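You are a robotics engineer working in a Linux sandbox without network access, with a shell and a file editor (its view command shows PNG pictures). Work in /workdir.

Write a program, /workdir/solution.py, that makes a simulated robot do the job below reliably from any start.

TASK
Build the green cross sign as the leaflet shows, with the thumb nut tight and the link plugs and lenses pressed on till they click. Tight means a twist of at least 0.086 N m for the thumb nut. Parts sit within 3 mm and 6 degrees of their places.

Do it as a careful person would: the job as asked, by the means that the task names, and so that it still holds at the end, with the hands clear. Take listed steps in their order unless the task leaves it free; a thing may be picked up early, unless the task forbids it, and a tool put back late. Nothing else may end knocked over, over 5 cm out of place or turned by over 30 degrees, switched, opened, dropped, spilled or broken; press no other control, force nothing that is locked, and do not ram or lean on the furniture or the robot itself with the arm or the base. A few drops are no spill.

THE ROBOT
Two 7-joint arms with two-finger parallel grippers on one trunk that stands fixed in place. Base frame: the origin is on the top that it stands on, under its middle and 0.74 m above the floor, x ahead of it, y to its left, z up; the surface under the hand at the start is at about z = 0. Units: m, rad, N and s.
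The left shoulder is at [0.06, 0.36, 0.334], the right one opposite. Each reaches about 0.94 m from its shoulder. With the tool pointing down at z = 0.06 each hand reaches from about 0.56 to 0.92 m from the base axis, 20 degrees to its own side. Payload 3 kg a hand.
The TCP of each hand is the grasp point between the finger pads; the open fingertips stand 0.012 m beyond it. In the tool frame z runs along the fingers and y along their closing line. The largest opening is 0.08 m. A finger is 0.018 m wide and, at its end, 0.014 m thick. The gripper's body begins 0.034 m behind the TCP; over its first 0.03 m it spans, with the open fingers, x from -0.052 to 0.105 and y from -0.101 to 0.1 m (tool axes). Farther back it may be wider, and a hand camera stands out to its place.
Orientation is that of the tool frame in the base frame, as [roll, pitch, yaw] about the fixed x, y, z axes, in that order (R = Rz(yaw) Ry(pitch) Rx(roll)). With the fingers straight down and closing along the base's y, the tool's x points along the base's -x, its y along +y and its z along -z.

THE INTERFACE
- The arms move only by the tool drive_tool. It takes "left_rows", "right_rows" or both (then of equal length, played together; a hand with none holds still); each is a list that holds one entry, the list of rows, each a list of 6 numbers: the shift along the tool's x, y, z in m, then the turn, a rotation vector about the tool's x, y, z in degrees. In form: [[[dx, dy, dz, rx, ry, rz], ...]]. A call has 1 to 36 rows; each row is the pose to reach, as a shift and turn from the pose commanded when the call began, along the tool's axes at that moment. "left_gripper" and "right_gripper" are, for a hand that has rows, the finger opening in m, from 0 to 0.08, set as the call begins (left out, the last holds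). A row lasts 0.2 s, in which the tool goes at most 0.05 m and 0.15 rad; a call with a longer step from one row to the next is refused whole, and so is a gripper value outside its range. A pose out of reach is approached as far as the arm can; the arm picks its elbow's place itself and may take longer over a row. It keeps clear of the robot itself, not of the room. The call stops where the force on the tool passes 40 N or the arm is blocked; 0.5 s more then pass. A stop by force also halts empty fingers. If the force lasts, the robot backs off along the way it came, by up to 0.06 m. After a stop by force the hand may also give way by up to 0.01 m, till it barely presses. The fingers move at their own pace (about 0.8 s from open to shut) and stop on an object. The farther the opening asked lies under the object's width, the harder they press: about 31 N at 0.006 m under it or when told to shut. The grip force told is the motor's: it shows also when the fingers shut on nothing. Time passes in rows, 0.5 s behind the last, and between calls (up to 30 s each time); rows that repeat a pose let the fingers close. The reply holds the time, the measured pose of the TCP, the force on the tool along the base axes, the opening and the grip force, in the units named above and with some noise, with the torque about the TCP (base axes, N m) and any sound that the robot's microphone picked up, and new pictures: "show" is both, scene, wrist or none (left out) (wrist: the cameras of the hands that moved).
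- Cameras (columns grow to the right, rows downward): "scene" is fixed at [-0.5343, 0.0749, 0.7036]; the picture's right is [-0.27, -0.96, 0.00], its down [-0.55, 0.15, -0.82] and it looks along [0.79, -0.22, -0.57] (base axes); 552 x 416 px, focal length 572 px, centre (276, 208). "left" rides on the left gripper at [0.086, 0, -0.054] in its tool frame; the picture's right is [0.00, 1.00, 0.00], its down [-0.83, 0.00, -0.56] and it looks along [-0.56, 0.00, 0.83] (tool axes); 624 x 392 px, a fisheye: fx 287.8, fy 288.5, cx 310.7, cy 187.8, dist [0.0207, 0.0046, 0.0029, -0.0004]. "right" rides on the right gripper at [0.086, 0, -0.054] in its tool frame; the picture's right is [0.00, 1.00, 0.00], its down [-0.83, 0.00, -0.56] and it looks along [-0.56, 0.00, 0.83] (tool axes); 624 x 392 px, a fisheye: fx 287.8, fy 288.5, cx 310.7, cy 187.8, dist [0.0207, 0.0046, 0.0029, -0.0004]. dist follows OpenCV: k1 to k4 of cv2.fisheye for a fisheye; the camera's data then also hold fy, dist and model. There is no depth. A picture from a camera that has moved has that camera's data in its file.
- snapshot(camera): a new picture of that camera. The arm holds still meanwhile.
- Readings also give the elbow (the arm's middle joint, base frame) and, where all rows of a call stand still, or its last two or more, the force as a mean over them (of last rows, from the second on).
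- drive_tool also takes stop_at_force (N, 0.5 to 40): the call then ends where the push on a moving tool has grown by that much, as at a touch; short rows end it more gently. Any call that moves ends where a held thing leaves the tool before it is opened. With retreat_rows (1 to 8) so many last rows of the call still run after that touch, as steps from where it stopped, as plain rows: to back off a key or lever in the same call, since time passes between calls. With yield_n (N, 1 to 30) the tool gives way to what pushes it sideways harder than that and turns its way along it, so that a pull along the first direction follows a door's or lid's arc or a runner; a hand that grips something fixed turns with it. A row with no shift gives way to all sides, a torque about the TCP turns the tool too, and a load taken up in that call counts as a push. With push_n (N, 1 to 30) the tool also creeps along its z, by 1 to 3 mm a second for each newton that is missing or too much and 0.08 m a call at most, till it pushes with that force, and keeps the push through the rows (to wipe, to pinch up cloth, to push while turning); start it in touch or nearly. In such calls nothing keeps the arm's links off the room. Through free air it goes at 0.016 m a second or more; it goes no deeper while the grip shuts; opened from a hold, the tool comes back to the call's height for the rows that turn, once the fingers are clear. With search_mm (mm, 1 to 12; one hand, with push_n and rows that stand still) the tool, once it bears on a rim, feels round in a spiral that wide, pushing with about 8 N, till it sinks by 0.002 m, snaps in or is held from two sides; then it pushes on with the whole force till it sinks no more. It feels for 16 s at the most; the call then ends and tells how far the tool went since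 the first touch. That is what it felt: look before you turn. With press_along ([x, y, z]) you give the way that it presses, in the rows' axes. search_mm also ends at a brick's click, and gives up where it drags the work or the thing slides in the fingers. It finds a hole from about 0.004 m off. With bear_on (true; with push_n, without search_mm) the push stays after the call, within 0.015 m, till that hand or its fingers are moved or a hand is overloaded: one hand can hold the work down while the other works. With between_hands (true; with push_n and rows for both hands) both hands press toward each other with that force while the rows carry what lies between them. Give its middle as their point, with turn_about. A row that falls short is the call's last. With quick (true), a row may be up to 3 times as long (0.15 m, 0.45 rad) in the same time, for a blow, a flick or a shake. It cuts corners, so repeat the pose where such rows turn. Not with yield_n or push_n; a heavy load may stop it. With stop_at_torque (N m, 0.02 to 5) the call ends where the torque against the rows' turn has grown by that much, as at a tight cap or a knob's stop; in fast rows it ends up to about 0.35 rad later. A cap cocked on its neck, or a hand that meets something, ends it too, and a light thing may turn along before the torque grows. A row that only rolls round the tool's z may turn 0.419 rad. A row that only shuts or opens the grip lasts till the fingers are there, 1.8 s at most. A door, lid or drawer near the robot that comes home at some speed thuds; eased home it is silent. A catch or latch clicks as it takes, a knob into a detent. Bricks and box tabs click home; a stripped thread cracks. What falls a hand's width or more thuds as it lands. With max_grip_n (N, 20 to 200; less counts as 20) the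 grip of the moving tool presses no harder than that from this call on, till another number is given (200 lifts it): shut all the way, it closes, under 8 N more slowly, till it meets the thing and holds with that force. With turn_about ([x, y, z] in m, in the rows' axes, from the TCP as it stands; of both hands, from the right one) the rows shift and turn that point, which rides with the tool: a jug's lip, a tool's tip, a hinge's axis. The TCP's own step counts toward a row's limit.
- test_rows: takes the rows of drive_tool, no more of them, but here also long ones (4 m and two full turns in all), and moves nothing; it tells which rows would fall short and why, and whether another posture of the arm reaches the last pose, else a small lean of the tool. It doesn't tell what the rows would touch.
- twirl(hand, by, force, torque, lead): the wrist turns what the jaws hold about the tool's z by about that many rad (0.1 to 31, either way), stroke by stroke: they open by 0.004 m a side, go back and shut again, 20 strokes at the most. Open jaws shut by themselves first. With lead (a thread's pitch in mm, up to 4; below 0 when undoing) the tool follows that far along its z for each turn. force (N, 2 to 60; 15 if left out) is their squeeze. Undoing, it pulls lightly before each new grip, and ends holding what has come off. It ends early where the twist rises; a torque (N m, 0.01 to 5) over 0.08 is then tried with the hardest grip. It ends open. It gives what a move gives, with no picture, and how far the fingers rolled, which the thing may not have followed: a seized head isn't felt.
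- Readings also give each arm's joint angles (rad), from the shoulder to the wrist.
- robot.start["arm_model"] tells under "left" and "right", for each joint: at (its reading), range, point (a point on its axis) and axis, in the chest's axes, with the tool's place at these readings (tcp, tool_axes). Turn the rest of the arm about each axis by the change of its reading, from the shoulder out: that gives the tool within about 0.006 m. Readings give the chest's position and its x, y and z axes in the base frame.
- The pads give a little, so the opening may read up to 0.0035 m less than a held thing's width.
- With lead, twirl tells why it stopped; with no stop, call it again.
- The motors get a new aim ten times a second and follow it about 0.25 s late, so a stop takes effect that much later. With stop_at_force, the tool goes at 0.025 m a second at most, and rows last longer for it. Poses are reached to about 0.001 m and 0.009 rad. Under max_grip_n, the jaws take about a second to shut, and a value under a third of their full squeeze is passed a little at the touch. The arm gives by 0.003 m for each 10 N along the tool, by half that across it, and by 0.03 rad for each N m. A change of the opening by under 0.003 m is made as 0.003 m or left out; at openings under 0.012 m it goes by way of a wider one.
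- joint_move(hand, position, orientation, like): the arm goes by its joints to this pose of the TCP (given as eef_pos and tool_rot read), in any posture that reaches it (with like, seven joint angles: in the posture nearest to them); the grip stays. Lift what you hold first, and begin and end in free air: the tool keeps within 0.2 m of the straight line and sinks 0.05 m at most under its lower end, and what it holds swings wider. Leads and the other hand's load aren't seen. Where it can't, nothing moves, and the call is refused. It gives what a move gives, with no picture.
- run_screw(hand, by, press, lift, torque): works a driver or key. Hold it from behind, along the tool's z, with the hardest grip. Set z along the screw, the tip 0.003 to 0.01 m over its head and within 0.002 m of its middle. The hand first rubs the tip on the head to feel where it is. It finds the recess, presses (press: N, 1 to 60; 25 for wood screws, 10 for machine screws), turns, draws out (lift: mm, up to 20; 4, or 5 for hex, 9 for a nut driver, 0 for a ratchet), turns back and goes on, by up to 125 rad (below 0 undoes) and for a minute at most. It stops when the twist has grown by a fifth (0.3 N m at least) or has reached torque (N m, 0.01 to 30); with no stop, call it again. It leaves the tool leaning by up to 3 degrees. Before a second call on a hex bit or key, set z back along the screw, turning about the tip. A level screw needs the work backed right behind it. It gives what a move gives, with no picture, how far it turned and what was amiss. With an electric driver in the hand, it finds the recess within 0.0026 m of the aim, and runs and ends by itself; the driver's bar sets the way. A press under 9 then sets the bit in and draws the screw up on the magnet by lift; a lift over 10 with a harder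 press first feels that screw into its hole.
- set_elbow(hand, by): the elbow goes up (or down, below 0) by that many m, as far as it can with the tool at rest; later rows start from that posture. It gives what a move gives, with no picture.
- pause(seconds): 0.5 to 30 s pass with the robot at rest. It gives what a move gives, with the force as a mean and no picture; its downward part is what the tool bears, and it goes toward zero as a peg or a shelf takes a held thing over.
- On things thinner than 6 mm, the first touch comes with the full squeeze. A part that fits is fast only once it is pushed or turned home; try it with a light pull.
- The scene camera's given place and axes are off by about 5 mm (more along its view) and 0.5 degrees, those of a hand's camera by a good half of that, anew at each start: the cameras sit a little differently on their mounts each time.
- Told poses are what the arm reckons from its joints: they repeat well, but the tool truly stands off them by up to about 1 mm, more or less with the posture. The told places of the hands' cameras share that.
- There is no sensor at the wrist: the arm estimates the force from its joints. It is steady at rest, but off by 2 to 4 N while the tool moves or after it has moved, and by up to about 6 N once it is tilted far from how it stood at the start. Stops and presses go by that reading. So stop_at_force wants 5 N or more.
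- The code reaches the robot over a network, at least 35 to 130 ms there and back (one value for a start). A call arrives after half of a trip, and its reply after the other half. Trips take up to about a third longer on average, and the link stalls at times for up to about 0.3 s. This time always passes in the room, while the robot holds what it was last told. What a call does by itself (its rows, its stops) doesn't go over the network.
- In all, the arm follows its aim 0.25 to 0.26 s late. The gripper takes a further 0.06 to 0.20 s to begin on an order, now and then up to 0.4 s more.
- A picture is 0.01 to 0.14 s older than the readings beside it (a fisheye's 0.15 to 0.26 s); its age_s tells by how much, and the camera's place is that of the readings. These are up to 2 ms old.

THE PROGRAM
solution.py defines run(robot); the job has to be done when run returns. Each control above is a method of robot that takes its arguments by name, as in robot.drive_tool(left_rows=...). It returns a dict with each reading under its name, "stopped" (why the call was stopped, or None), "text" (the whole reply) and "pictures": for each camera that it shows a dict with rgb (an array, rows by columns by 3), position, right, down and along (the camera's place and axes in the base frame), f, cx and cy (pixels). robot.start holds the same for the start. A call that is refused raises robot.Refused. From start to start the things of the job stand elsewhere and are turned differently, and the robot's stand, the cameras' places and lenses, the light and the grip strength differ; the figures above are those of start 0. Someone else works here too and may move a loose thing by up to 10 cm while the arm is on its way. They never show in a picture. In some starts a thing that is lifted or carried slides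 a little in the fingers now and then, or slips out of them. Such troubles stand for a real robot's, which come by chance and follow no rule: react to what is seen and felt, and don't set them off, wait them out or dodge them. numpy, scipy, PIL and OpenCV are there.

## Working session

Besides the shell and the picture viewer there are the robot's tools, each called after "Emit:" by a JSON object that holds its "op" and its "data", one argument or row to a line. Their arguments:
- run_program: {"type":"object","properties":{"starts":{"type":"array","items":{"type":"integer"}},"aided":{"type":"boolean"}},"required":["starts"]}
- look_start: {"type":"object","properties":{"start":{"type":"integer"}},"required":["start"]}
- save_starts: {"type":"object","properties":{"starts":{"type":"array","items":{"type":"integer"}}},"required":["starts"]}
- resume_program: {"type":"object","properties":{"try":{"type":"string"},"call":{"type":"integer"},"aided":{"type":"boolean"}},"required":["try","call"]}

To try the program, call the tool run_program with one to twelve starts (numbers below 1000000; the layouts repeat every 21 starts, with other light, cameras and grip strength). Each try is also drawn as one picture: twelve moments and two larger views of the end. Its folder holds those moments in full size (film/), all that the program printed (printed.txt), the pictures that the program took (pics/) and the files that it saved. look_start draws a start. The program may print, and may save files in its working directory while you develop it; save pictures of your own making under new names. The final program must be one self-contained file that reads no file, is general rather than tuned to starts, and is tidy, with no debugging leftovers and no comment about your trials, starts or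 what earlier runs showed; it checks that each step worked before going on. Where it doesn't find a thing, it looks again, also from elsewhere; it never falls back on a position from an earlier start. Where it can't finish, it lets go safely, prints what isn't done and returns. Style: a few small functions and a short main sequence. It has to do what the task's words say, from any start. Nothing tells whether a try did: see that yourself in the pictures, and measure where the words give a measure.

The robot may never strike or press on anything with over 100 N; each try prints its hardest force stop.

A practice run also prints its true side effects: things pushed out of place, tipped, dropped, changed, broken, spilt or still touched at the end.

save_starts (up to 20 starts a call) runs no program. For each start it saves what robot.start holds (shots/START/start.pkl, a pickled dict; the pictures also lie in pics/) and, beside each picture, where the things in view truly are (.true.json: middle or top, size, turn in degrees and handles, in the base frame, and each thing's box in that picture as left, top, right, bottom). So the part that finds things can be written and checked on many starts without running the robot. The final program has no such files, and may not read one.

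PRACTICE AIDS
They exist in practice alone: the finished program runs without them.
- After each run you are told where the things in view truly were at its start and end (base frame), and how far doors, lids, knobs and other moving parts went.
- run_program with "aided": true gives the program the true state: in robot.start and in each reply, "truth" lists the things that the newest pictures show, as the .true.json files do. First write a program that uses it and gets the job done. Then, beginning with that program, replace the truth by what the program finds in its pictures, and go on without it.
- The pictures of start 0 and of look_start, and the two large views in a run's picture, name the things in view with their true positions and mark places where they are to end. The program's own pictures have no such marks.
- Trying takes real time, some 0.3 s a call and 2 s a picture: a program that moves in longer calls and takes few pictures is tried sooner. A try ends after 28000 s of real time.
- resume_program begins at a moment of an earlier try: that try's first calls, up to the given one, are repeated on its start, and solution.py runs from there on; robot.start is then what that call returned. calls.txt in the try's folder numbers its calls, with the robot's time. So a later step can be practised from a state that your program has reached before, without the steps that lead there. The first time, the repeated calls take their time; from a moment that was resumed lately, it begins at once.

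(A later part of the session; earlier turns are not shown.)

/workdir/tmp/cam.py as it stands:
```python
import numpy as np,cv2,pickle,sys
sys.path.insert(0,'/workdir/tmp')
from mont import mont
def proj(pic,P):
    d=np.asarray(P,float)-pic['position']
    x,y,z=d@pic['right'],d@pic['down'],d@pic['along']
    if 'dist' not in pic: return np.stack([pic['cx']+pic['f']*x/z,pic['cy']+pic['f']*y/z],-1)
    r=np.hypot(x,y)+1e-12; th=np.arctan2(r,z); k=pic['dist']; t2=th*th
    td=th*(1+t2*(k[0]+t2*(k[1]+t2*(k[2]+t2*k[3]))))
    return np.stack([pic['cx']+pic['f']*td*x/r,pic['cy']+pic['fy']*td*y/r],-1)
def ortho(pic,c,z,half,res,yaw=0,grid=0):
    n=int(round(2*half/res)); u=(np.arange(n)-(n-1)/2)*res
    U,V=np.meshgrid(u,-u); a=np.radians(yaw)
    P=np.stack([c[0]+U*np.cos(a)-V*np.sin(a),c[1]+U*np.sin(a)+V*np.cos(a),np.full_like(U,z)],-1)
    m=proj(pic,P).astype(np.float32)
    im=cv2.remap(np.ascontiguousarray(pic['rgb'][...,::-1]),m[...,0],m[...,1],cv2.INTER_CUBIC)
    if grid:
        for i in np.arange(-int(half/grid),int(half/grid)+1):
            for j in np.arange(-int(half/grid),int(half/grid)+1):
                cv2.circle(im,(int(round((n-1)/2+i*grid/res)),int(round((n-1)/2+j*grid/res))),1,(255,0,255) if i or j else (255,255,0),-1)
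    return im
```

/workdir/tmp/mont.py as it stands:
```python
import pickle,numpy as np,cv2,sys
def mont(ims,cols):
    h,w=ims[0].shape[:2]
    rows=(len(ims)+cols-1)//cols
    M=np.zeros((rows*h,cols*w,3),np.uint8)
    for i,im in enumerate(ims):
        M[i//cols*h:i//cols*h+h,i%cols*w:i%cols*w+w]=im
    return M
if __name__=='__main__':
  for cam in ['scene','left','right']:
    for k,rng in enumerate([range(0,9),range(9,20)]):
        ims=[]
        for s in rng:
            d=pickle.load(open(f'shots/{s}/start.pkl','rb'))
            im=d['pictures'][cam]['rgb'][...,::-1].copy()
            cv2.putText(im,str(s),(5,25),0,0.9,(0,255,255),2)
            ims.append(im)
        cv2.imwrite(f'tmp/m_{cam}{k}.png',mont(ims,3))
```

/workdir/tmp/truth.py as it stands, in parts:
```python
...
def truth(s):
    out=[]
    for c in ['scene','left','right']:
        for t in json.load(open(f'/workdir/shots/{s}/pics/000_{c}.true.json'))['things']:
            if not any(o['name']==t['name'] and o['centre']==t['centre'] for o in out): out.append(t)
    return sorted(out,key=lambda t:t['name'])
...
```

View /workdir/tmp/a.png

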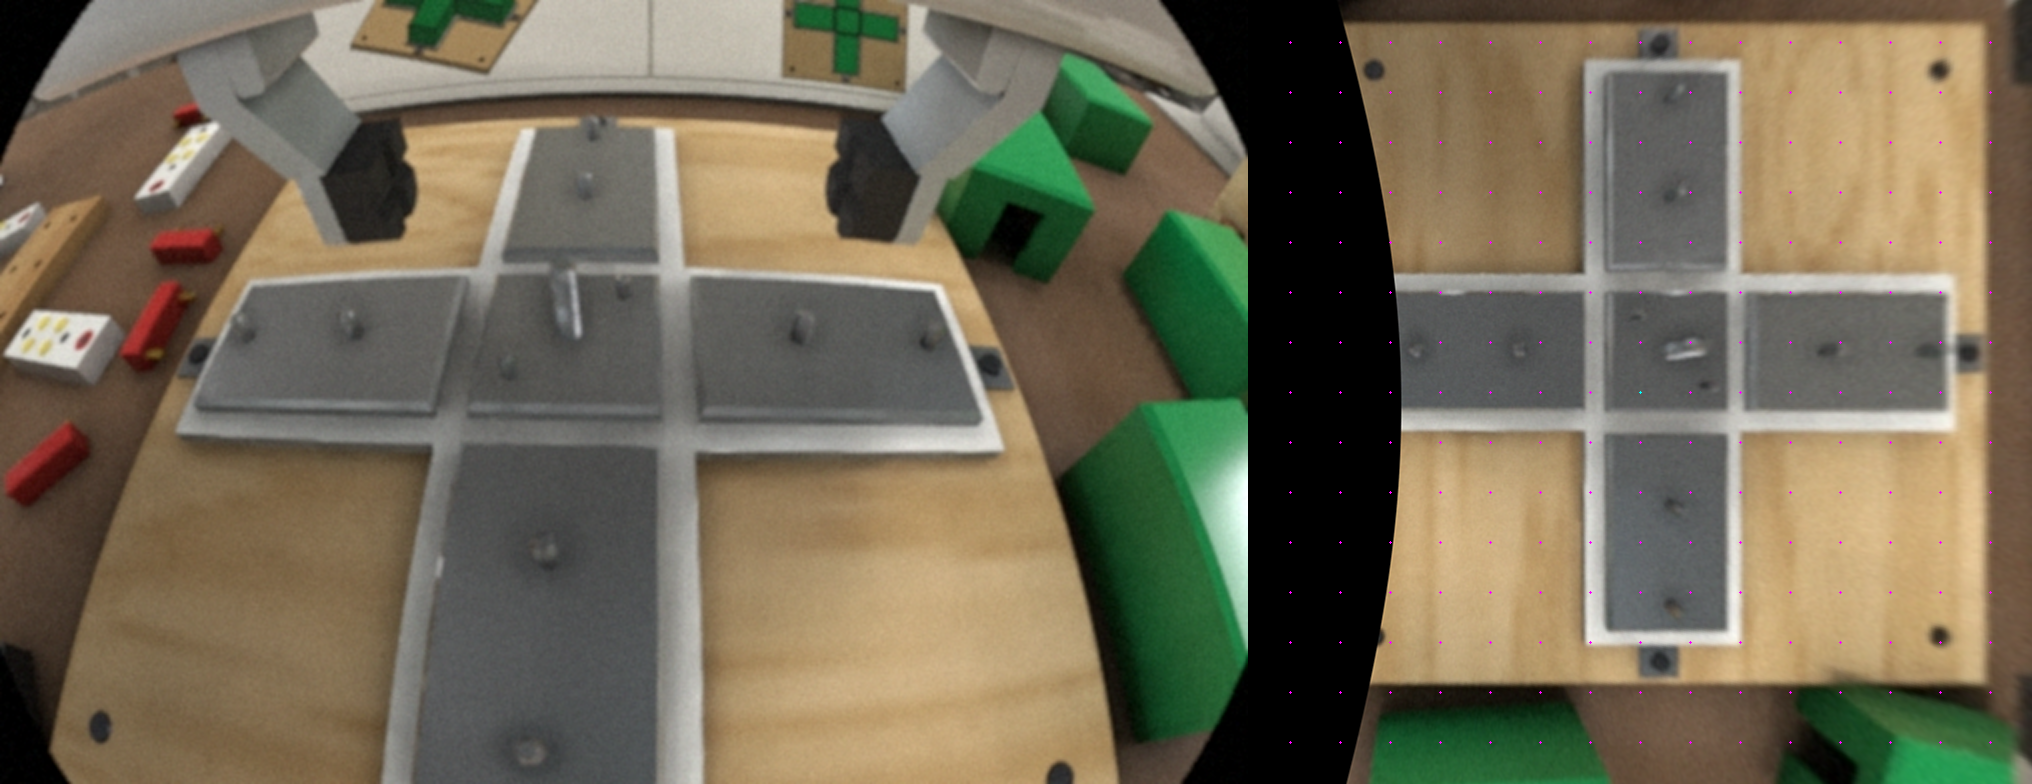

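View /workdir/runs/003_start0/film.png

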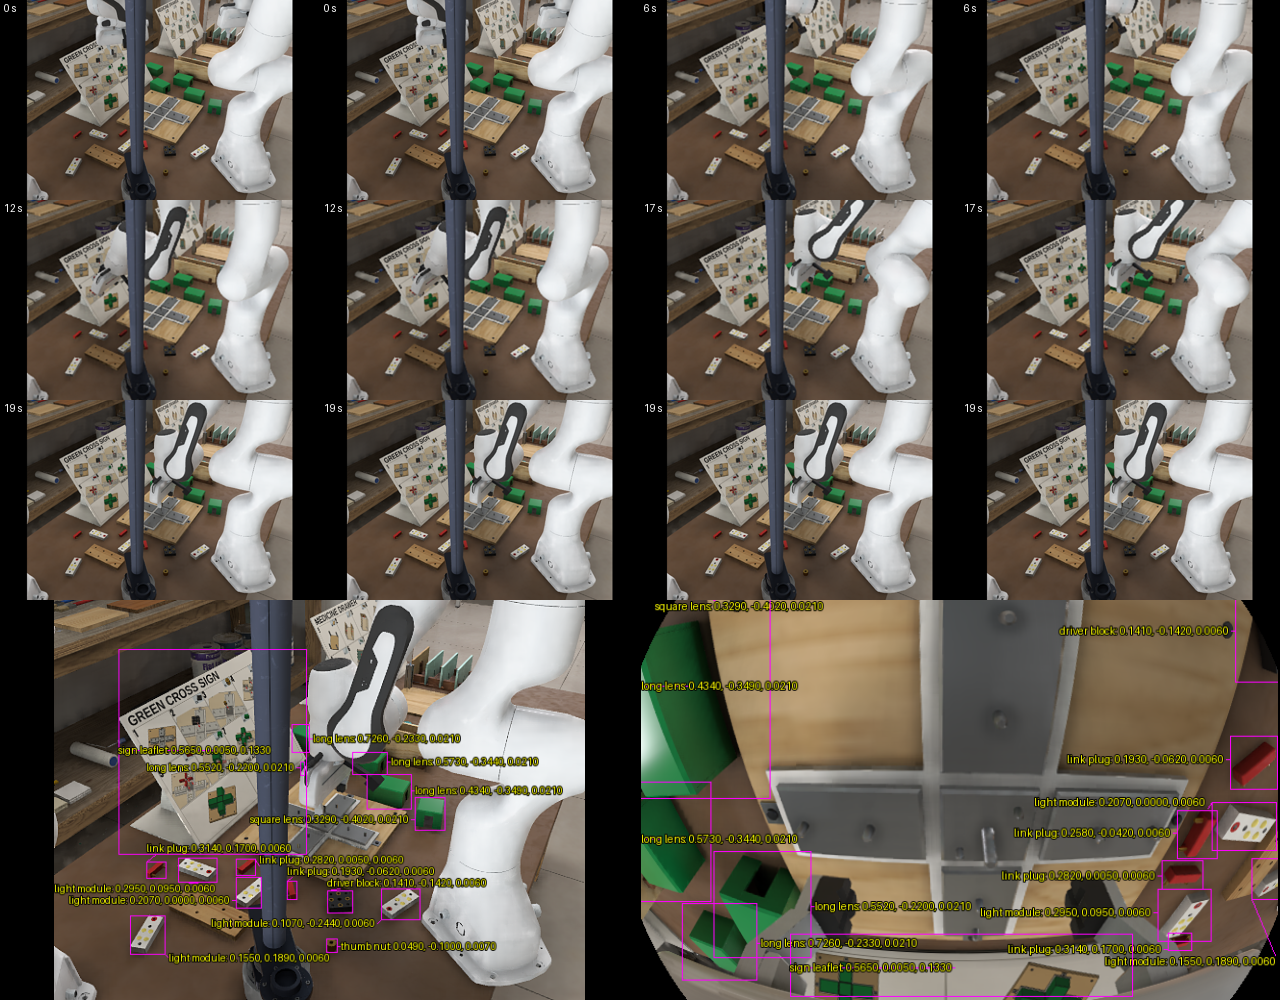

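```bash
cd /workdir; cat > tmp/head.py <<'E'
import numpy as np, pickle
from scipy.spatial.transform import Rotation as Rot

class H:
    def __init__(s, robot):
        s.robot=robot; s.r=dict(robot.start); s.pics=[]
    def pose(s,h):
        return np.array(s.r[h+'_eef_pos']), Rot.from_euler('xyz',s.r[h+'_tool_rot']).as_matrix()
    def rows(s,h,p,R,step=0.04,turn=0.13):
        p0,R0=s.pose(h)
        d=R0.T@(np.array(p)-p0); w=Rot.from_matrix(R0.T@R).as_rotvec()
        n=int(max(1,np.ceil(np.linalg.norm(d)/step),np.ceil(np.linalg.norm(w)/turn)))
        return [[list(map(float,[*(d*i/n),*np.degrees(w*i/n)])) for i in range(1,n+1)]]
    def move(s,h,p,R,step=0.04,turn=0.13,**kw):
        r=s.robot.drive_tool(**{h+'_rows':s.rows(h,p,R,step,turn)},**kw)
        s.r.update(r); print('move',h,np.round(p,3),r[h+'_eef_pos'],r['stopped'],r['text'].split('clock')[0].strip(),r[h+'_joint angles']); return r
    def test(s,h,p,R):
        r=s.robot.test_rows(**{h+'_rows':s.rows(h,p,R,1,5)}); print('test',h,np.round(p,3),{k:v for k,v in r.items() if k not in('truth',)})
    def snap(s,c):
        r=s.robot.snapshot(camera=c); p=r['pictures'][c]; p['truth']=r.get('truth')
        if c!='scene': p['tool']=s.pose(c)
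        s.pics.append(p); pickle.dump(s.pics,open('pics.pkl','wb'))
def down(yaw,tilt=0):
    return Rot.from_euler('z',yaw,degrees=True).as_matrix()@Rot.from_euler('y',-tilt,degrees=True).as_matrix()@np.diag([-1.,1,-1])
def hv(a): return np.array([np.cos(np.radians(a)),np.sin(np.radians(a)),0])
E
python3 - <<'E'
import sys; sys.path.insert(0,'tmp')
from truth import truth
for t in truth(7): print(t['name'],t['centre'],t['yaw'])
E
cat tmp/head.py > solution.py; cat >> solution.py <<'E'
def run(robot):
    h=H(robot)
    T=robot.start['truth']; print(type(T), str(T)[:300])
    h.move('left',[0.5,0.0,0.38],down(0))
    h.move('left',[0.4,0.35,0.38],down(-60))
    def look(hand,c,a,z=0.06,back=0.045):
        p=np.array([c[0],c[1],z])+hv(a)*back
        h.move(hand,p+[0,0,0.05],down(a)); h.move(hand,p,down(a)); h.snap(hand); h.move(hand,p+[0,0,0.05],down(a))
    h.move('right',[0.4,-0.4,0.2],down(0))
    for a in (-90,-20,50): look('right',(0.385,-0.395),a,0.06)
    for a in (20,90): look('right',(0.26,-0.07),a,0.055)
    for a in (40,110): look('right',(0.30,0.018),a,0.05)
    for a in (45,100): look('right',(0.19,0.09),a,0.06)
    h.move('right',[0.36,-0.15,0.2],down(130))
    h.move('right',[0.33,-0.15,0.2],down(150,30)); h.snap('right')
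    h.move('right',[0.36,-0.15,0.2],down(90))
    for p in ([0.045,-0.226,0.01],[0.049,-0.1,0.01],[0.03,-0.093,0.01],[0.144,-0.29,0.01],[0.03,0.104,0.01]):
        h.test('right',p,down(90))
    h.move('right',[0.45,-0.4,0.3],down(0))
    h.move('left',[0.3,0.1,0.3],down(-90))
    h.move('left',[0.25,-0.1,0.2],down(-90)); h.snap('left')
    for p in ([0.045,-0.226,0.01],[0.049,-0.1,0.01],[0.03,-0.093,0.01],[0.144,-0.29,0.01],[0.03,0.104,0.01]):
        h.test('left',p,down(-90)); h.test('left',p,down(-179))
E
```

```text
driver block [0.385, -0.397, 0.006] 40.0
light module [0.063, 0.144, 0.006] 122.0
light module [0.341, 0.208, 0.006] 107.0
light module [0.301, 0.139, 0.006] -179.0
light module [0.299, 0.017, 0.006] 37.0
link plug [0.188, -0.039, 0.006] 72.0
link plug [0.148, -0.086, 0.006] 48.0
link plug [0.426, -0.026, 0.006] -22.0
link plug [0.473, -0.078, 0.006] 149.0
long lens [0.493, -0.314, 0.021] 19.0
long lens [0.334, -0.518, 0.021] -47.0
long lens [0.573, -0.241, 0.021] 49.0
long lens [0.635, -0.293, 0.021] 32.0
sign leaflet [0.551, 0.021, 0.133] -45.0
square lens [0.181, -0.242, 0.021] -24.0
thumb nut [0.258, -0.07, 0.007] -42.0
```

Emit:
{"op": "run_program", "data": {
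  "starts": [7],
  "aided": true
}}

```text
start 7: the program ran to its end; ended at 62 s after 62 calls; force stops 0; side effects: none; picture: runs/004_start7/film.png
truly, at the start (base frame, m): driver block middle [0.385, -0.397, 0.006], turned 40.0 degrees; light module middle [0.063, 0.144, 0.006], turned 122.0 degrees; light module middle [0.341, 0.208, 0.006], turned 107.0 degrees; light module middle [0.301, 0.139, 0.006], turned -179.0 degrees; light module middle [0.299, 0.017, 0.006], turned 37.0 degrees; thumb nut middle [0.258, -0.07, 0.007], turned -42.0 degrees; square lens middle [0.181, -0.242, 0.021], turned -24.0 degrees; link plug middle [0.188, -0.039, 0.006], turned 72.0 degrees; long lens middle [0.493, -0.314, 0.021], turned 19.0 degrees; link plug middle [0.148, -0.086, 0.006], turned 48.0 degrees; long lens middle [0.334, -0.518, 0.021], turned -47.0 degrees; link plug middle [0.426, -0.026, 0.006], turned -22.0 degrees; long lens middle [0.573, -0.241, 0.021], turned 49.0 degrees; link plug middle [0.473, -0.078, 0.006], turned 149.0 degrees; long lens middle [0.635, -0.293, 0.021], turned 32.0 degrees; sign leaflet middle [0.551, 0.021, 0.133], turned -45.0 degrees
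truly, at the end (base frame, m): driver block middle [0.385, -0.397, 0.006], turned 40.0 degrees; light module middle [0.063, 0.144, 0.006], turned 122.0 degrees; light module middle [0.341, 0.208, 0.006], turned 107.0 degrees; light module middle [0.301, 0.139, 0.006], turned -179.0 degrees; light module middle [0.299, 0.017, 0.006], turned 37.0 degrees; thumb nut middle [0.258, -0.07, 0.007], turned -42.0 degrees; square lens middle [0.181, -0.242, 0.021], turned -24.0 degrees; link plug middle [0.188, -0.039, 0.006], turned 72.0 degrees; long lens middle [0.493, -0.314, 0.021], turned 19.0 degrees; link plug middle [0.148, -0.086, 0.006], turned 48.0 degrees; long lens middle [0.334, -0.518, 0.021], turned -47.0 degrees; link plug middle [0.426, -0.026, 0.006], turned -22.0 degrees; long lens middle [0.573, -0.241, 0.021], turned 49.0 degrees; link plug middle [0.473, -0.078, 0.006], turned 149.0 degrees; long lens middle [0.635, -0.293, 0.021], turned 32.0 degrees; plug block middle [0.174, 0.082, 0.006], turned -45.0 degrees
om here; it does with the tool turned by [0.0, 0.524, 0.0] rad about the base axes)", 'left hand would fall short': "row 1 (row 1: the arm would meet the robot's body; short by 0.024 m and 0.0 rad; no clear posture reaches the last pose from here; it does with the tool turned by [0.0, 0.524, 0.0] rad about the base axes)", 'pictures': {}}
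test left [ 0.03  -0.093  0.01 ] {'stopped': None, 'text': "left hand would fall short: row 1 (row 1: the arm would meet the robot's body; short by 0.071 m and 0.367 rad; no clear posture reaches the last pose from here)", 'left hand would fall short': "row 1 (row 1: the arm would meet the robot's body; short by 0.071 m and 0.367 rad; no clear posture reaches the last pose from here)", 'pictures': {}}
test left [ 0.144 -0.29   0.01 ] {'stopped': None, 'text': "left hand would fall short: row 1 (row 1: the arm would meet the robot's body; short by 0.077 m and 0.0 rad; no clear posture reaches the last pose from here)", 'left hand would fall short': "row 1 (row 1: the arm would meet the robot's body; short by 0.077 m and 0.0 rad; no clear posture reaches the last pose from here)", 'pictures': {}}
test left [ 0.144 -0.29   0.01 ] {'stopped': None, 'text': "left hand would fall short: row 1 (row 1: the arm would meet the robot's body; short by 0.07 m and 0.367 rad; no clear posture reaches the last pose from here)", 'left hand would fall short': "row 1 (row 1: the arm would meet the robot's body; short by 0.07 m and 0.367 rad; no clear posture reaches the last pose from here)", 'pictures': {}}
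test left [0.03  0.104 0.01 ] {'stopped': None, 'text': "left hand would fall short: row 1 (row 1: the arm would meet the robot's body; short by 0.097 m and 0.0 rad; another posture of the arm reaches the last pose)", 'left hand would fall short': "row 1 (row 1: the arm would meet the robot's body; short by 0.097 m and 0.0 rad; another posture of the arm reaches the last pose)", 'pictures': {}}
test left [0.03  0.104 0.01 ] {'stopped': None, 'text': "left hand would fall short: row 1 (row 1: the arm would meet the robot's body; short by 0.032 m and 0.14 rad; no clear posture reaches the last pose from here; it does with the tool turned by [-0.524, 0.0, 0.0] rad about the base axes)", 'left hand would fall short': "row 1 (row 1: the arm would meet the robot's body; short by 0.032 m and 0.14 rad; no clear posture reaches the last pose from here; it does with the tool turned by [-0.524, 0.0, 0.0] rad about the base axes)", 'pictures': {}}
```

```bash
cd /workdir; sed -e "s/, '[a-z]* hand would fall short'.*//" -e "s/{'stopped': None, 'text'://" runs/004_start7/printed.txt | cut -c1-260 | awk 'NR<4 || /test/ || /short/ || NR%3==0'; cat > tmp/v.py <<'E'
from cam import *
P=pickle.load(open('runs/004_start7/pics.pkl','rb'))
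print([t for p in P for t in p['truth'] if 'block' in t['name'] and 'plug' in t['name']][:1])
ims=[cv2.resize(p['rgb'][0:208,156:468][::-1,::-1,::-1],None,fx=2,fy=2,interpolation=cv2.INTER_CUBIC) for p in P[:9]]
cv2.imwrite('tmp/a.png',mont(ims,3))
cv2.imwrite('tmp/b.png',mont([p['rgb'][::-1,::-1,::-1] for p in P[9:]],2))
E
python3 tmp/v.py
```

```text
<class 'list'> [{'name': 'driver block', 'centre': [0.385, -0.397, 0.006], 'size': [0.04, 0.04, 0.012], 'yaw': 40.0, 'tilt': 0, 'foot_top_z': [0.0, 0.012]}, {'name': 'light module', 'centre': [0.063, 0.144, 0.006], 'size': [0.07, 0.026, 0.012], 'yaw': 122.0, '
move left [0.5  0.   0.38] [0.4999, 0.0001, 0.3798] None  [0.6, 0.031, 0.086, 1.906, -0.003, 1.203, 0.688]
move left [0.4  0.35 0.38] [0.399, 0.3499, 0.3797] None  [0.464, -0.747, -0.36, 2.581, -0.251, 1.283, -0.78]
move right [ 0.385 -0.44   0.06 ] [0.3851, -0.44, 0.0604] None  [-0.606, 0.124, 0.283, 2.897, -0.309, 0.129, 1.552]
move right [ 0.427 -0.41   0.06 ] [0.4268, -0.4102, 0.0597] None  [-0.567, 0.19, 0.344, 2.787, -0.356, 0.187, 0.475]
move right [ 0.414 -0.361  0.06 ] [0.4136, -0.3604, 0.0604] None  [-0.506, 0.166, 0.401, 2.834, -0.408, 0.168, -0.578]
move right [ 0.302 -0.055  0.055] [0.3031, -0.0551, 0.0542] None  [0.023, 0.333, 0.7, 2.676, -0.819, 0.295, 1.141]
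move right [ 0.26  -0.025  0.055] [0.2602, -0.0251, 0.0552] None  [-0.042, 0.41, 0.873, 2.653, -0.977, 0.375, 0.161]
move right [0.334 0.047 0.05 ] [0.3348, 0.0466, 0.0494] None  [0.211, 0.538, 0.665, 2.358, -0.787, 0.461, 0.829]
move right [0.285 0.06  0.05 ] [0.2846, 0.0598, 0.0498] None  [0.086, 0.63, 0.869, 2.374, -0.993, 0.564, -0.155]
move right [0.222 0.122 0.06 ] [0.2232, 0.1219, 0.0591] None  [0.459, 0.557, 0.707, 2.302, -0.756, 0.524, 0.979]
move right [0.182 0.134 0.06 ] [0.1823, 0.1339, 0.06] None  [0.382, 0.653, 0.862, 2.279, -0.923, 0.616, 0.209]
move right [ 0.33 -0.15  0.2 ] [0.3297, -0.1487, 0.1996] None  [-1.339, 1.143, 1.695, 2.665, -0.705, 1.166, -1.515]
test right [ 0.045 -0.226  0.01 ]  "right hand would fall short: row 1 (row 1: the arm would meet the robot's body; short by 0.268 m and 0.0 rad; no clear posture reaches the last pose from here)"
test right [ 0.049 -0.1    0.01 ]  "right hand would fall short: row 1 (row 1: the arm would meet the robot's body; short by 0.202 m and 0.0 rad; another posture of the arm reaches the last pose)"
test right [ 0.03  -0.093  0.01 ]  "right hand would fall short: row 1 (row 1: the arm would meet the robot's body; short by 0.217 m and 0.0 rad; another posture of the arm reaches the last pose)"
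test right [ 0.144 -0.29   0.01 ]  "right hand would fall short: row 1 (row 1: the arm would meet the robot's body; short by 0.228 m and 0.0 rad; no clear posture reaches the last pose from here)"
test right [0.03  0.104 0.01 ]  "right hand would fall short: row 1 (row 1: the arm would meet the robot's body; short by 0.123 m and 0.0 rad; no clear posture reaches the last pose from here; it does with the tool turned by [-0.524, 0.0, 0.0] rad about the ba
move left [ 0.25 -0.1   0.2 ] [0.2513, -0.0998, 0.1998] None  [1.005, 0.052, 0.171, 2.382, -0.01, 0.714, -0.386]
test left [ 0.045 -0.226  0.01 ]  "left hand would fall short: row 1 (row 1: the arm would meet the robot's body; short by 0.052 m and 0.0 rad; no clear posture reaches the last pose from here; it does with the tool turned by [-0.367, -0.367, 0.0] rad about th
test left [ 0.045 -0.226  0.01 ]  "left hand would fall short: row 1 (row 1: the arm would meet the robot's body; short by 0.092 m and 0.454 rad; no clear posture reaches the last pose from here)"
test left [ 0.049 -0.1    0.01 ]  'every row is in reach', 'every row is in reach': '', 'pictures': {}}
test left [ 0.049 -0.1    0.01 ]  "left hand would fall short: row 1 (row 1: the arm would meet the robot's body; short by 0.017 m and 0.087 rad; no clear posture reaches the last pose from here; it does with the tool turned by [0.262, 0.0, 0.0] rad about the 
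test left [ 0.03  -0.093  0.01 ]  "left hand would fall short: row 1 (row 1: the arm would meet the robot's body; short by 0.024 m and 0.0 rad; no clear posture reaches the last pose from here; it does with the tool turned by [0.0, 0.524, 0.0] rad about the ba
test left [ 0.03  -0.093  0.01 ]  "left hand would fall short: row 1 (row 1: the arm would meet the robot's body; short by 0.071 m and 0.367 rad; no clear posture reaches the last pose from here)"
test left [ 0.144 -0.29   0.01 ]  "left hand would fall short: row 1 (row 1: the arm would meet the robot's body; short by 0.077 m and 0.0 rad; no clear posture reaches the last pose from here)"
test left [ 0.144 -0.29   0.01 ]  "left hand would fall short: row 1 (row 1: the arm would meet the robot's body; short by 0.07 m and 0.367 rad; no clear posture reaches the last pose from here)"
test left [0.03  0.104 0.01 ]  "left hand would fall short: row 1 (row 1: the arm would meet the robot's body; short by 0.097 m and 0.0 rad; another posture of the arm reaches the last pose)"
test left [0.03  0.104 0.01 ]  "left hand would fall short: row 1 (row 1: the arm would meet the robot's body; short by 0.032 m and 0.14 rad; no clear posture reaches the last pose from here; it does with the tool turned by [-0.524, 0.0, 0.0] rad about the bas
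[{'name': 'plug block', 'centre': [0.174, 0.082, 0.006], 'size': [0.052, 0.144, 0.012], 'yaw': -45.0, 'tilt': 0, 'foot_top_z': [0.0, 0.012]}]
```

View /workdir/tmp/a.png

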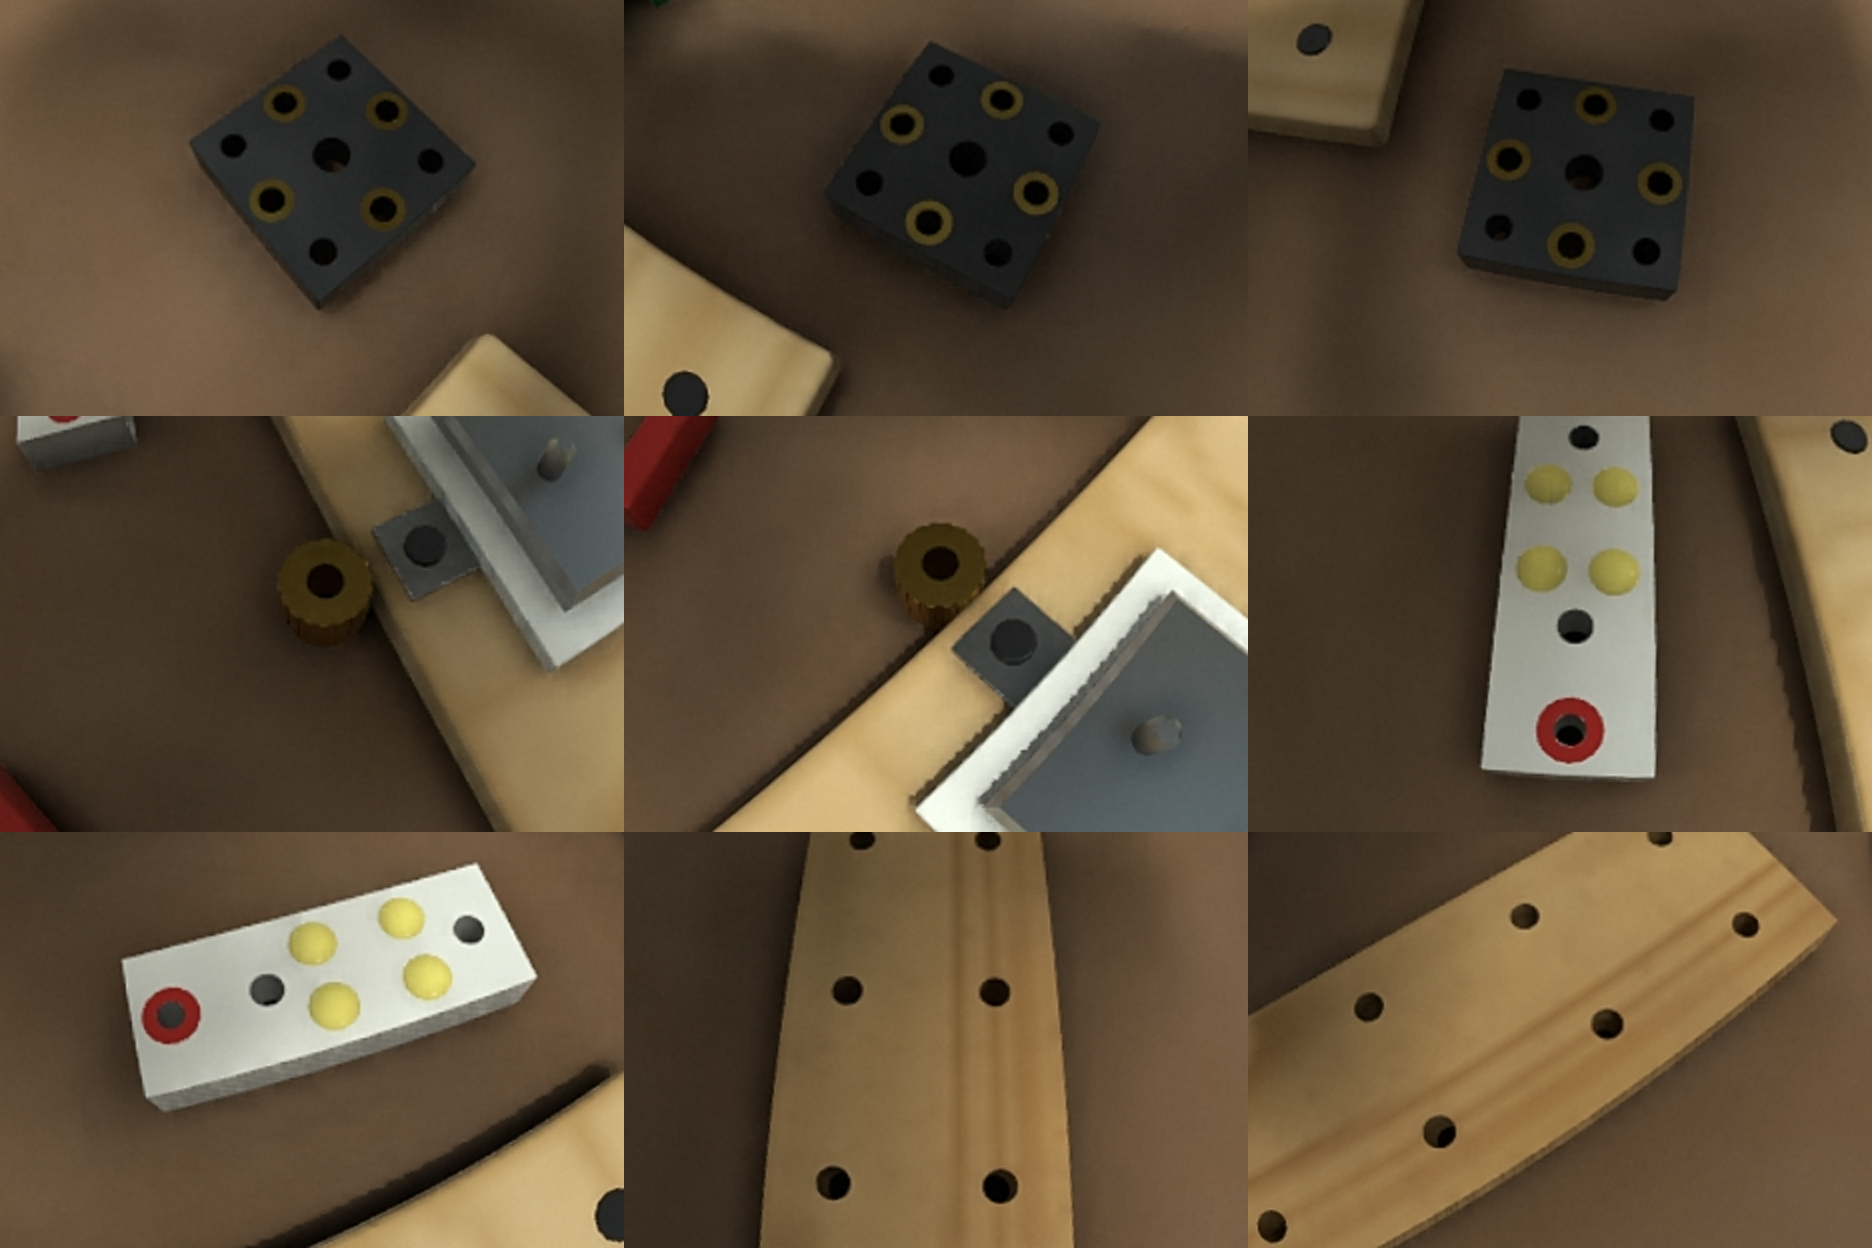

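View /workdir/tmp/b.png

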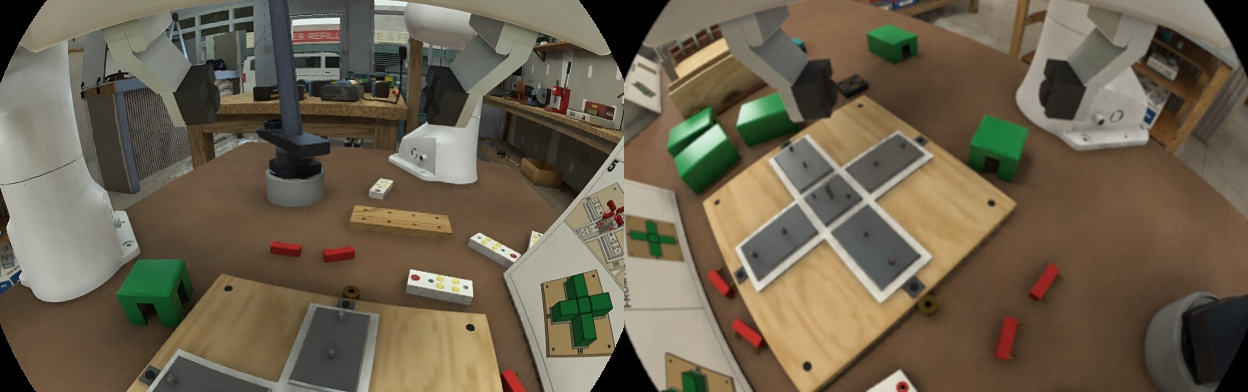

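```bash
cd /workdir; cat > tmp/v.py <<'E'
from cam import *
P=pickle.load(open('runs/004_start7/pics.pkl','rb'))
def blobs(pic,c,z,yaw,half,f,amin=3e-6):
    res=0.0001
    im=ortho(pic,c,z,half,res,yaw).astype(float)
    m=f(im[...,2],im[...,1],im[...,0]).astype(np.uint8)
    cs,_=cv2.findContours(m,cv2.RETR_LIST,cv2.CHAIN_APPROX_NONE); n=im.shape[0]
    for k in cs:
        A=cv2.contourArea(k)*res*res
        if amin<A<0.01:
            (x,y),(w,h),a=cv2.minAreaRect(k)
            print('  c %.2f %.2f  d %.2f  rect %.2f %.2f %.1f'%((x-(n-1)/2)/10,-(y-(n-1)/2)/10,2000*np.sqrt(A/np.pi),w/10,h/10,a))
for i in (0,2):
    print('driver');blobs(P[i],(0.385,-0.397),0.012,40,0.03,lambda r,g,b:(r+g+b<45)&(r+g+b>=0))
blobs(P[2],(0.385,-0.397),0.012,40,0.03,lambda r,g,b:(g-b>22))
for i in (5,6):
  print('module');blobs(P[i],(0.299,0.017),0.012,37,0.045,lambda r,g,b:b>125)
for i in (7,8):
  print('block');blobs(P[i],(0.174,0.082),0.012,45,0.08,lambda r,g,b:r<60)
print('nut');blobs(P[4],(0.258,-0.07),0.014,45,0.012,lambda r,g,b:g-b>25)
E
python3 tmp/v.py
```

```text
driver
  c -2.25 -10.90  d 4.49  rect 4.50 4.60 90.0
  c 11.20 -9.80  d 4.60  rect 4.67 4.53 45.0
  c -15.75 -9.65  d 4.61  rect 4.60 4.60 90.0
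  c 12.33 3.62  d 4.48  rect 4.53 4.45 45.0
  c -16.75 3.79  d 4.56  rect 4.53 4.63 15.9
  c -2.23 3.54  d 6.51  rect 6.98 6.54 14.5
  c 11.43 17.07  d 4.65  rect 4.60 4.67 45.0
  c -15.60 17.20  d 4.76  rect 4.90 4.70 90.0
  c -2.20 18.15  d 4.60  rect 4.63 4.63 4.8
driver
  c -1.65 -18.10  d 4.59  rect 4.50 4.60 90.0
  c 11.65 -17.19  d 4.85  rect 4.86 4.86 24.0
  c -15.15 -17.00  d 4.77  rect 4.70 4.80 90.0
  c 12.95 -3.60  d 4.64  rect 4.70 4.60 90.0
  c -16.09 -3.42  d 4.62  rect 4.65 4.70 63.4
  c -1.62 -3.53  d 6.82  rect 6.98 6.91 79.7
  c 11.85 9.70  d 4.89  rect 4.90 4.80 90.0
  c -15.02 9.99  d 4.62  rect 4.72 4.55 85.2
  c -1.55 10.90  d 4.62  rect 4.60 4.74 45.0
  c -1.55 -18.05  d 5.27  rect 5.40 5.20 0.0
  c -1.75 -18.10  d 7.87  rect 7.90 7.80 90.0
  c -16.03 -3.49  d 5.30  rect 5.32 5.34 8.7
  c 12.89 -3.59  d 5.53  rect 5.59 5.52 69.4
  c 12.82 -3.71  d 7.54  rect 7.57 7.56 37.9
  c -16.09 -3.48  d 7.89  rect 7.99 7.88 32.0
  c -1.52 11.02  d 5.32  rect 5.28 5.38 36.9
  c -1.59 10.97  d 7.76  rect 7.81 7.82 13.0
module
  c -2.05 -10.00  d 9.34  rect 9.26 9.40 45.0
  c -12.15 -3.90  d 6.34  rect 6.40 6.30 0.0
  c -29.33 -3.92  d 10.67  rect 10.67 10.72 35.5
  c -1.30 -4.00  d 39.27  rect 26.10 70.30 90.0
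module
  c 42.30 -43.60  d 3.85  rect 2.70 5.30 90.0
  c 19.33 -8.65  d 8.36  rect 8.31 8.47 50.5
  c 2.28 -8.68  d 8.55  rect 8.70 8.49 45.0
  c 30.53 -2.53  d 5.81  rect 5.73 5.94 45.0
  c -7.75 -2.60  d 6.12  rect 6.15 6.15 45.0
  c -24.88 -2.61  d 10.68  rect 10.68 10.73 77.5
  c 2.26 3.72  d 8.60  rect 8.63 8.54 26.6
  c 19.30 3.75  d 8.30  rect 8.27 8.27 45.0
  c 3.49 -3.25  d 48.44  rect 27.72 70.61 89.7
block
  c 45.84 -31.39  d 4.24  rect 12.80 2.15 1.0
  c 52.48 -18.09  d 5.50  rect 5.55 5.50 26.6
  c 16.54 -17.93  d 5.47  rect 5.60 5.41 18.4
  c -19.40 -17.75  d 5.56  rect 5.59 5.59 45.0
  c 52.55 9.90  d 5.66  rect 5.60 5.70 0.0
  c 16.65 10.05  d 5.66  rect 5.60 5.80 90.0
  c -19.30 10.26  d 5.63  rect 5.62 5.72 80.5
  c 48.93 50.04  d 2.16  rect 2.04 3.05 3.2
  c 40.15 49.59  d 2.26  rect 3.28 2.84 50.2
  c 44.32 51.02  d 2.07  rect 1.53 4.00 53.6
  c 23.93 50.32  d 5.97  rect 5.52 10.39 45.0
  c 39.12 53.55  d 3.29  rect 3.00 6.52 33.7
  c -0.50 52.81  d 7.22  rect 8.77 9.75 77.2
  c 32.70 55.92  d 2.33  rect 2.66 3.35 73.3
  c 55.72 55.25  d 2.38  rect 1.84 4.96 25.2
  c -36.12 50.12  d 2.69  rect 19.69 0.50 78.2
  c -3.54 57.49  d 2.93  rect 3.31 5.15 8.1
  c 42.93 56.06  d 3.29  rect 1.90 9.57 26.2
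  c 22.53 62.15  d 2.22  rect 2.82 1.96 11.3
  c 0.17 60.18  d 3.24  rect 2.92 6.92 17.4
  c 19.48 68.40  d 2.22  rect 1.95 4.74 22.3
  c 12.99 72.14  d 2.25  rect 1.72 5.50 59.5
  c 12.42 73.67  d 2.60  rect 2.12 7.17 54.9
  c 20.29 69.19  d 9.39  rect 7.30 16.19 14.8
block
  c 56.28 -17.73  d 5.12  rect 4.95 5.30 45.0
  c 19.95 -17.55  d 5.16  rect 5.20 5.40 90.0
  c -16.38 -17.37  d 5.40  rect 5.50 5.38 32.0
  c -52.62 -17.18  d 5.43  rect 5.44 5.52 45.0
  c -25.10 -44.95  d 75.68  rect 109.70 70.00 0.0
  c 56.67 9.86  d 4.07  rect 3.89 4.82 57.3
  c 20.02 10.45  d 4.92  rect 4.90 5.44 83.4
  c -16.26 10.86  d 5.66  rect 5.66 5.73 60.3
  c -52.48 10.89  d 5.59  rect 5.63 5.61 83.7
  c -66.98 37.94  d 1.99  rect 2.98 1.54 53.1
  c -60.65 39.35  d 1.97  rect 2.40 2.20 0.0
  c 0.00 47.05  d 91.93  rect 65.80 159.90 90.0
nut
  c 1.30 -3.05  d 7.12  rect 7.10 7.20 0.0
  c 1.55 -2.99  d 16.89  rect 16.55 17.99 48.7
```

```bash
cd /workdir; python3 - <<'E'
import pickle,json,glob
seen={}
for f in glob.glob('runs/*/pics.pkl'):
    for p in pickle.load(open(f,'rb')):
        for t in p.get('truth') or []: seen.setdefault(t['name'],t)
for f in glob.glob('shots/*/pics/*.true.json'):
    d=json.load(open(f))
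    for t in d['things']: seen.setdefault(t['name'],t)
for k,t in seen.items(): print({a:b for a,b in t.items() if a!='box'})
E
cat tmp/head.py > solution.py; cat >> solution.py <<'E'
def run(robot):
    h=H(robot)
    h.move('left',[0.5,0.0,0.38],down(0))
    h.move('left',[0.4,0.35,0.38],down(-60))
    c=np.array([0.345,-0.185,0])
    def look(hand,a,z,back,tilt=0,off=(0,0)):
        h.move(hand,c+[off[0],off[1],z]+hv(a)*back,down(a,tilt)); h.snap(hand)
    h.move('right',[0.42,-0.3,0.2],down(0))
    for a,z in ((-70,0.16),(0,0.09),(70,0.16),(140,0.09),(200,0.12)): look('right',a,z,0.0)
    look('right',120,0.08,0.05)
    look('right',45,0.08,-0.02,20,(0.06,-0.06))
    h.move('right',[0.4,-0.25,0.2],down(0))
    h.move('left',[0.3,0.1,0.3],down(-70))
    h.move('left',[0.36,-0.03,0.26],down(-80,50)); h.snap('left'); h.pics[-1]['other']=h.pose('right')
    h.move('right',[0.4,-0.25,0.2],down(100),right_gripper=0.03);  h.snap('left'); h.pics[-1]['other']=h.pose('right')
    h.move('left',[0.3,0.0,0.25],down(-70))
    h.move('right',[0.4,-0.6,0.3],down(0))
    for a,z in ((-70,0.16),(0,0.09),(60,0.16),(-40,0.07),(-140,0.09),(-200,0.12)): look('left',a,z,0.0)
    for w in (0.04,0.016,0.0):
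        h.move('left',c+[0,0,0.12],down(-100),left_gripper=w);h.move('left',c+[0,0,0.12],down(-100)); h.snap('left'); h.pics[-1]['w']=h.r['left_width']
    h.snap('scene')
E
```

```text
{'name': 'driver block', 'centre': [0.385, -0.397, 0.006], 'size': [0.04, 0.04, 0.012], 'yaw': 40.0, 'tilt': 0, 'foot_top_z': [0.0, 0.012]}
{'name': 'light module', 'centre': [0.063, 0.144, 0.006], 'size': [0.07, 0.026, 0.012], 'yaw': 122.0, 'tilt': 0, 'foot_top_z': [0.0, 0.012]}
{'name': 'thumb nut', 'centre': [0.258, -0.07, 0.007], 'size': [0.016, 0.016, 0.014], 'yaw': -42.0, 'tilt': 0, 'foot_top_z': [0.0, 0.014]}
{'name': 'square lens', 'centre': [0.181, -0.242, 0.021], 'size': [0.054, 0.054, 0.042], 'yaw': -24.0, 'tilt': 0, 'foot_top_z': [0.0, 0.042]}
{'name': 'link plug', 'centre': [0.188, -0.039, 0.006], 'size': [0.037, 0.012, 0.019], 'yaw': 72.0, 'tilt': 90, 'foot_top_z': [0.0, 0.012]}
{'name': 'long lens', 'centre': [0.493, -0.314, 0.021], 'size': [0.084, 0.054, 0.042], 'yaw': 19.0, 'tilt': 0, 'foot_top_z': [0.0, 0.042]}
{'name': 'label clip', 'centre': [0.543, -0.567, 0.014], 'size': [0.05, 0.014, 0.027], 'yaw': -45.0, 'tilt': 0, 'foot_top_z': [0.0, 0.027]}
{'name': 'side panel', 'centre': [0.61, -0.418, 0.046], 'size': [0.23, 0.011, 0.074], 'yaw': -135.0, 'tilt': 0, 'foot_top_z': [0.009, 0.084]}
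{'name': 'plug block', 'centre': [0.174, 0.082, 0.006], 'size': [0.052, 0.144, 0.012], 'yaw': -45.0, 'tilt': 0, 'foot_top_z': [0.0, 0.012]}
{'name': 'sign leaflet', 'centre': [0.551, 0.021, 0.133], 'size': [0.42, 0.193, 0.265], 'yaw': -45.0, 'tilt': 0, 'foot_top_z': [0.0, 0.265]}
```

Emit:
{"op": "run_program", "data": {
  "starts": [7],
  "aided": true
}}

```text
start 7: the program ran to its end; ended at 66 s after 47 calls; force stops 0; side effects: none; picture: runs/005_start7/film.png
truly, at the start (base frame, m): driver block middle [0.385, -0.397, 0.006], turned 40.0 degrees; light module middle [0.063, 0.144, 0.006], turned 122.0 degrees; light module middle [0.341, 0.208, 0.006], turned 107.0 degrees; light module middle [0.301, 0.139, 0.006], turned -179.0 degrees; light module middle [0.299, 0.017, 0.006], turned 37.0 degrees; thumb nut middle [0.258, -0.07, 0.007], turned -42.0 degrees; square lens middle [0.181, -0.242, 0.021], turned -24.0 degrees; link plug middle [0.188, -0.039, 0.006], turned 72.0 degrees; long lens middle [0.493, -0.314, 0.021], turned 19.0 degrees; link plug middle [0.148, -0.086, 0.006], turned 48.0 degrees; long lens middle [0.334, -0.518, 0.021], turned -47.0 degrees; link plug middle [0.426, -0.026, 0.006], turned -22.0 degrees; long lens middle [0.573, -0.241, 0.021], turned 49.0 degrees; link plug middle [0.473, -0.078, 0.006], turned 149.0 degrees; long lens middle [0.635, -0.293, 0.021], turned 32.0 degrees; sign leaflet middle [0.551, 0.021, 0.133], turned -45.0 degrees
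truly, at the end (base frame, m): driver block middle [0.385, -0.397, 0.006], turned 40.0 degrees; light module middle [0.063, 0.144, 0.006], turned 122.0 degrees; light module middle [0.341, 0.208, 0.006], turned 107.0 degrees; light module middle [0.301, 0.139, 0.006], turned -179.0 degrees; light module middle [0.299, 0.017, 0.006], turned 37.0 degrees; thumb nut middle [0.258, -0.07, 0.007], turned -42.0 degrees; square lens middle [0.181, -0.242, 0.021], turned -24.0 degrees; link plug middle [0.188, -0.039, 0.006], turned 72.0 degrees; long lens middle [0.493, -0.314, 0.021], turned 19.0 degrees; link plug middle [0.148, -0.086, 0.006], turned 48.0 degrees; long lens middle [0.334, -0.518, 0.021], turned -47.0 degrees; link plug middle [0.426, -0.026, 0.006], turned -22.0 degrees; long lens middle [0.573, -0.241, 0.021], turned 49.0 degrees; link plug middle [0.473, -0.078, 0.006], turned 149.0 degrees; long lens middle [0.635, -0.293, 0.021], turned 32.0 degrees; sign leaflet middle [0.551, 0.021, 0.133], turned -45.0 degrees
0.185  0.09 ] [0.3453, -0.1852, 0.0903] None  [0.272, -0.017, 0.284, 2.922, 0.024, 0.243, -1.911]
move right [ 0.345 -0.185  0.12 ] [0.3445, -0.185, 0.1198] None  [0.4, -0.147, 0.173, 2.934, 0.073, 0.351, -2.99]
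move right [ 0.32  -0.142  0.08 ] [0.32, -0.1416, 0.08] None  [0.346, 0.038, 0.333, 2.904, -0.08, 0.199, -1.335]
move right [ 0.391 -0.259  0.08 ] [0.3915, -0.2588, 0.0799] None  [-0.094, 0.138, 0.538, 2.716, 2.072, 0.056, -2.426]
move right [ 0.4  -0.25  0.2 ] [0.3996, -0.2511, 0.2004] None  [-0.55, -0.553, 0.955, 2.796, 0.639, 0.801, -0.155]
move left [0.3 0.1 0.3] [0.2994, 0.0998, 0.3011] None  [0.798, -0.578, 0.028, 2.712, 0.021, 1.004, -0.408]
move left [ 0.36 -0.03  0.26] [0.361, -0.0297, 0.2595] None  [2.105, -0.389, -1.112, 2.541, 1.792, 0.045, -2.295]
move right [ 0.4  -0.25  0.2 ] [0.4005, -0.2495, 0.1988] None  [-0.241, -0.408, 0.613, 2.815, 0.37, 0.705, -1.698]
move left [0.3  0.   0.25] [0.3002, -0.0003, 0.2497] None  [0.981, -0.232, 0.003, 2.562, -0.003, 0.801, -0.234]
move right [ 0.4 -0.6  0.3] [0.4012, -0.5997, 0.301] None  [-1.031, -0.386, 0.403, 2.529, 0.182, 0.983, -0.763]
move left [ 0.345 -0.185  0.16 ] [0.3447, -0.1851, 0.16] None  [1.026, 0.419, 0.066, 1.962, -0.033, 0.766, -0.108]
move left [ 0.345 -0.185  0.09 ] [0.345, -0.1851, 0.0889] None  [1.244, 0.559, -0.157, 1.967, 0.14, 0.621, 0.997]
move left [ 0.345 -0.185  0.16 ] [0.3456, -0.1853, 0.1604] None  [1.466, 0.452, -0.4, 1.96, 0.246, 0.778, 1.976]
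move left [ 0.345 -0.185  0.07 ] [0.3452, -0.1847, 0.0695] None  [1.112, 0.593, -0.023, 1.957, 0.017, 0.597, 0.377]
move left [ 0.345 -0.185  0.09 ] [0.3447, -0.1845, 0.0906] None  [0.771, 0.574, 0.321, 1.969, -0.284, 0.635, -1.171]
move left [ 0.345 -0.185  0.12 ] [0.3451, -0.1853, 0.1195] None  [0.588, 0.565, 0.524, 1.953, -0.414, 0.735, -2.131]
move left [ 0.345 -0.185  0.12 ] [0.345, -0.185, 0.1207] None  [0.89, 0.499, 0.206, 1.97, -0.148, 0.684, -0.555]
move left [ 0.345 -0.185  0.12 ] [0.3451, -0.1852, 0.1195] None  [0.894, 0.503, 0.202, 1.965, -0.159, 0.691, -0.557]
move left [ 0.345 -0.185  0.12 ] [0.3451, -0.185, 0.1204] None  [0.888, 0.499, 0.206, 1.97, -0.15, 0.684, -0.557]
move left [ 0.345 -0.185  0.12 ] [0.3452, -0.185, 0.1204] None  [0.888, 0.499, 0.206, 1.97, -0.15, 0.684, -0.557]
move left [ 0.345 -0.185  0.12 ] [0.3449, -0.1853, 0.1195] None  [0.895, 0.503, 0.201, 1.967, -0.157, 0.691, -0.55]
move left [ 0.345 -0.185  0.12 ] [0.344, -0.1845, 0.1195] None  [0.888, 0.499, 0.208, 1.974, -0.152, 0.681, -0.562]
```

```bash
cd /workdir; cat > tmp/v.py <<'E'
from cam import *
P=pickle.load(open('runs/005_start7/pics.pkl','rb'))
print(len(P),[p.get('w') for p in P])
cv2.imwrite('tmp/a.png',mont([P[i]['rgb'][::-1,::-1,::-1] for i in (5,6,7,8,16,17)],3))
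E
python3 tmp/v.py
```

```text
19 [None, None, None, None, None, None, None, None, None, None, None, None, None, None, None, 0.04, 0.0161, 0.0, None]
```

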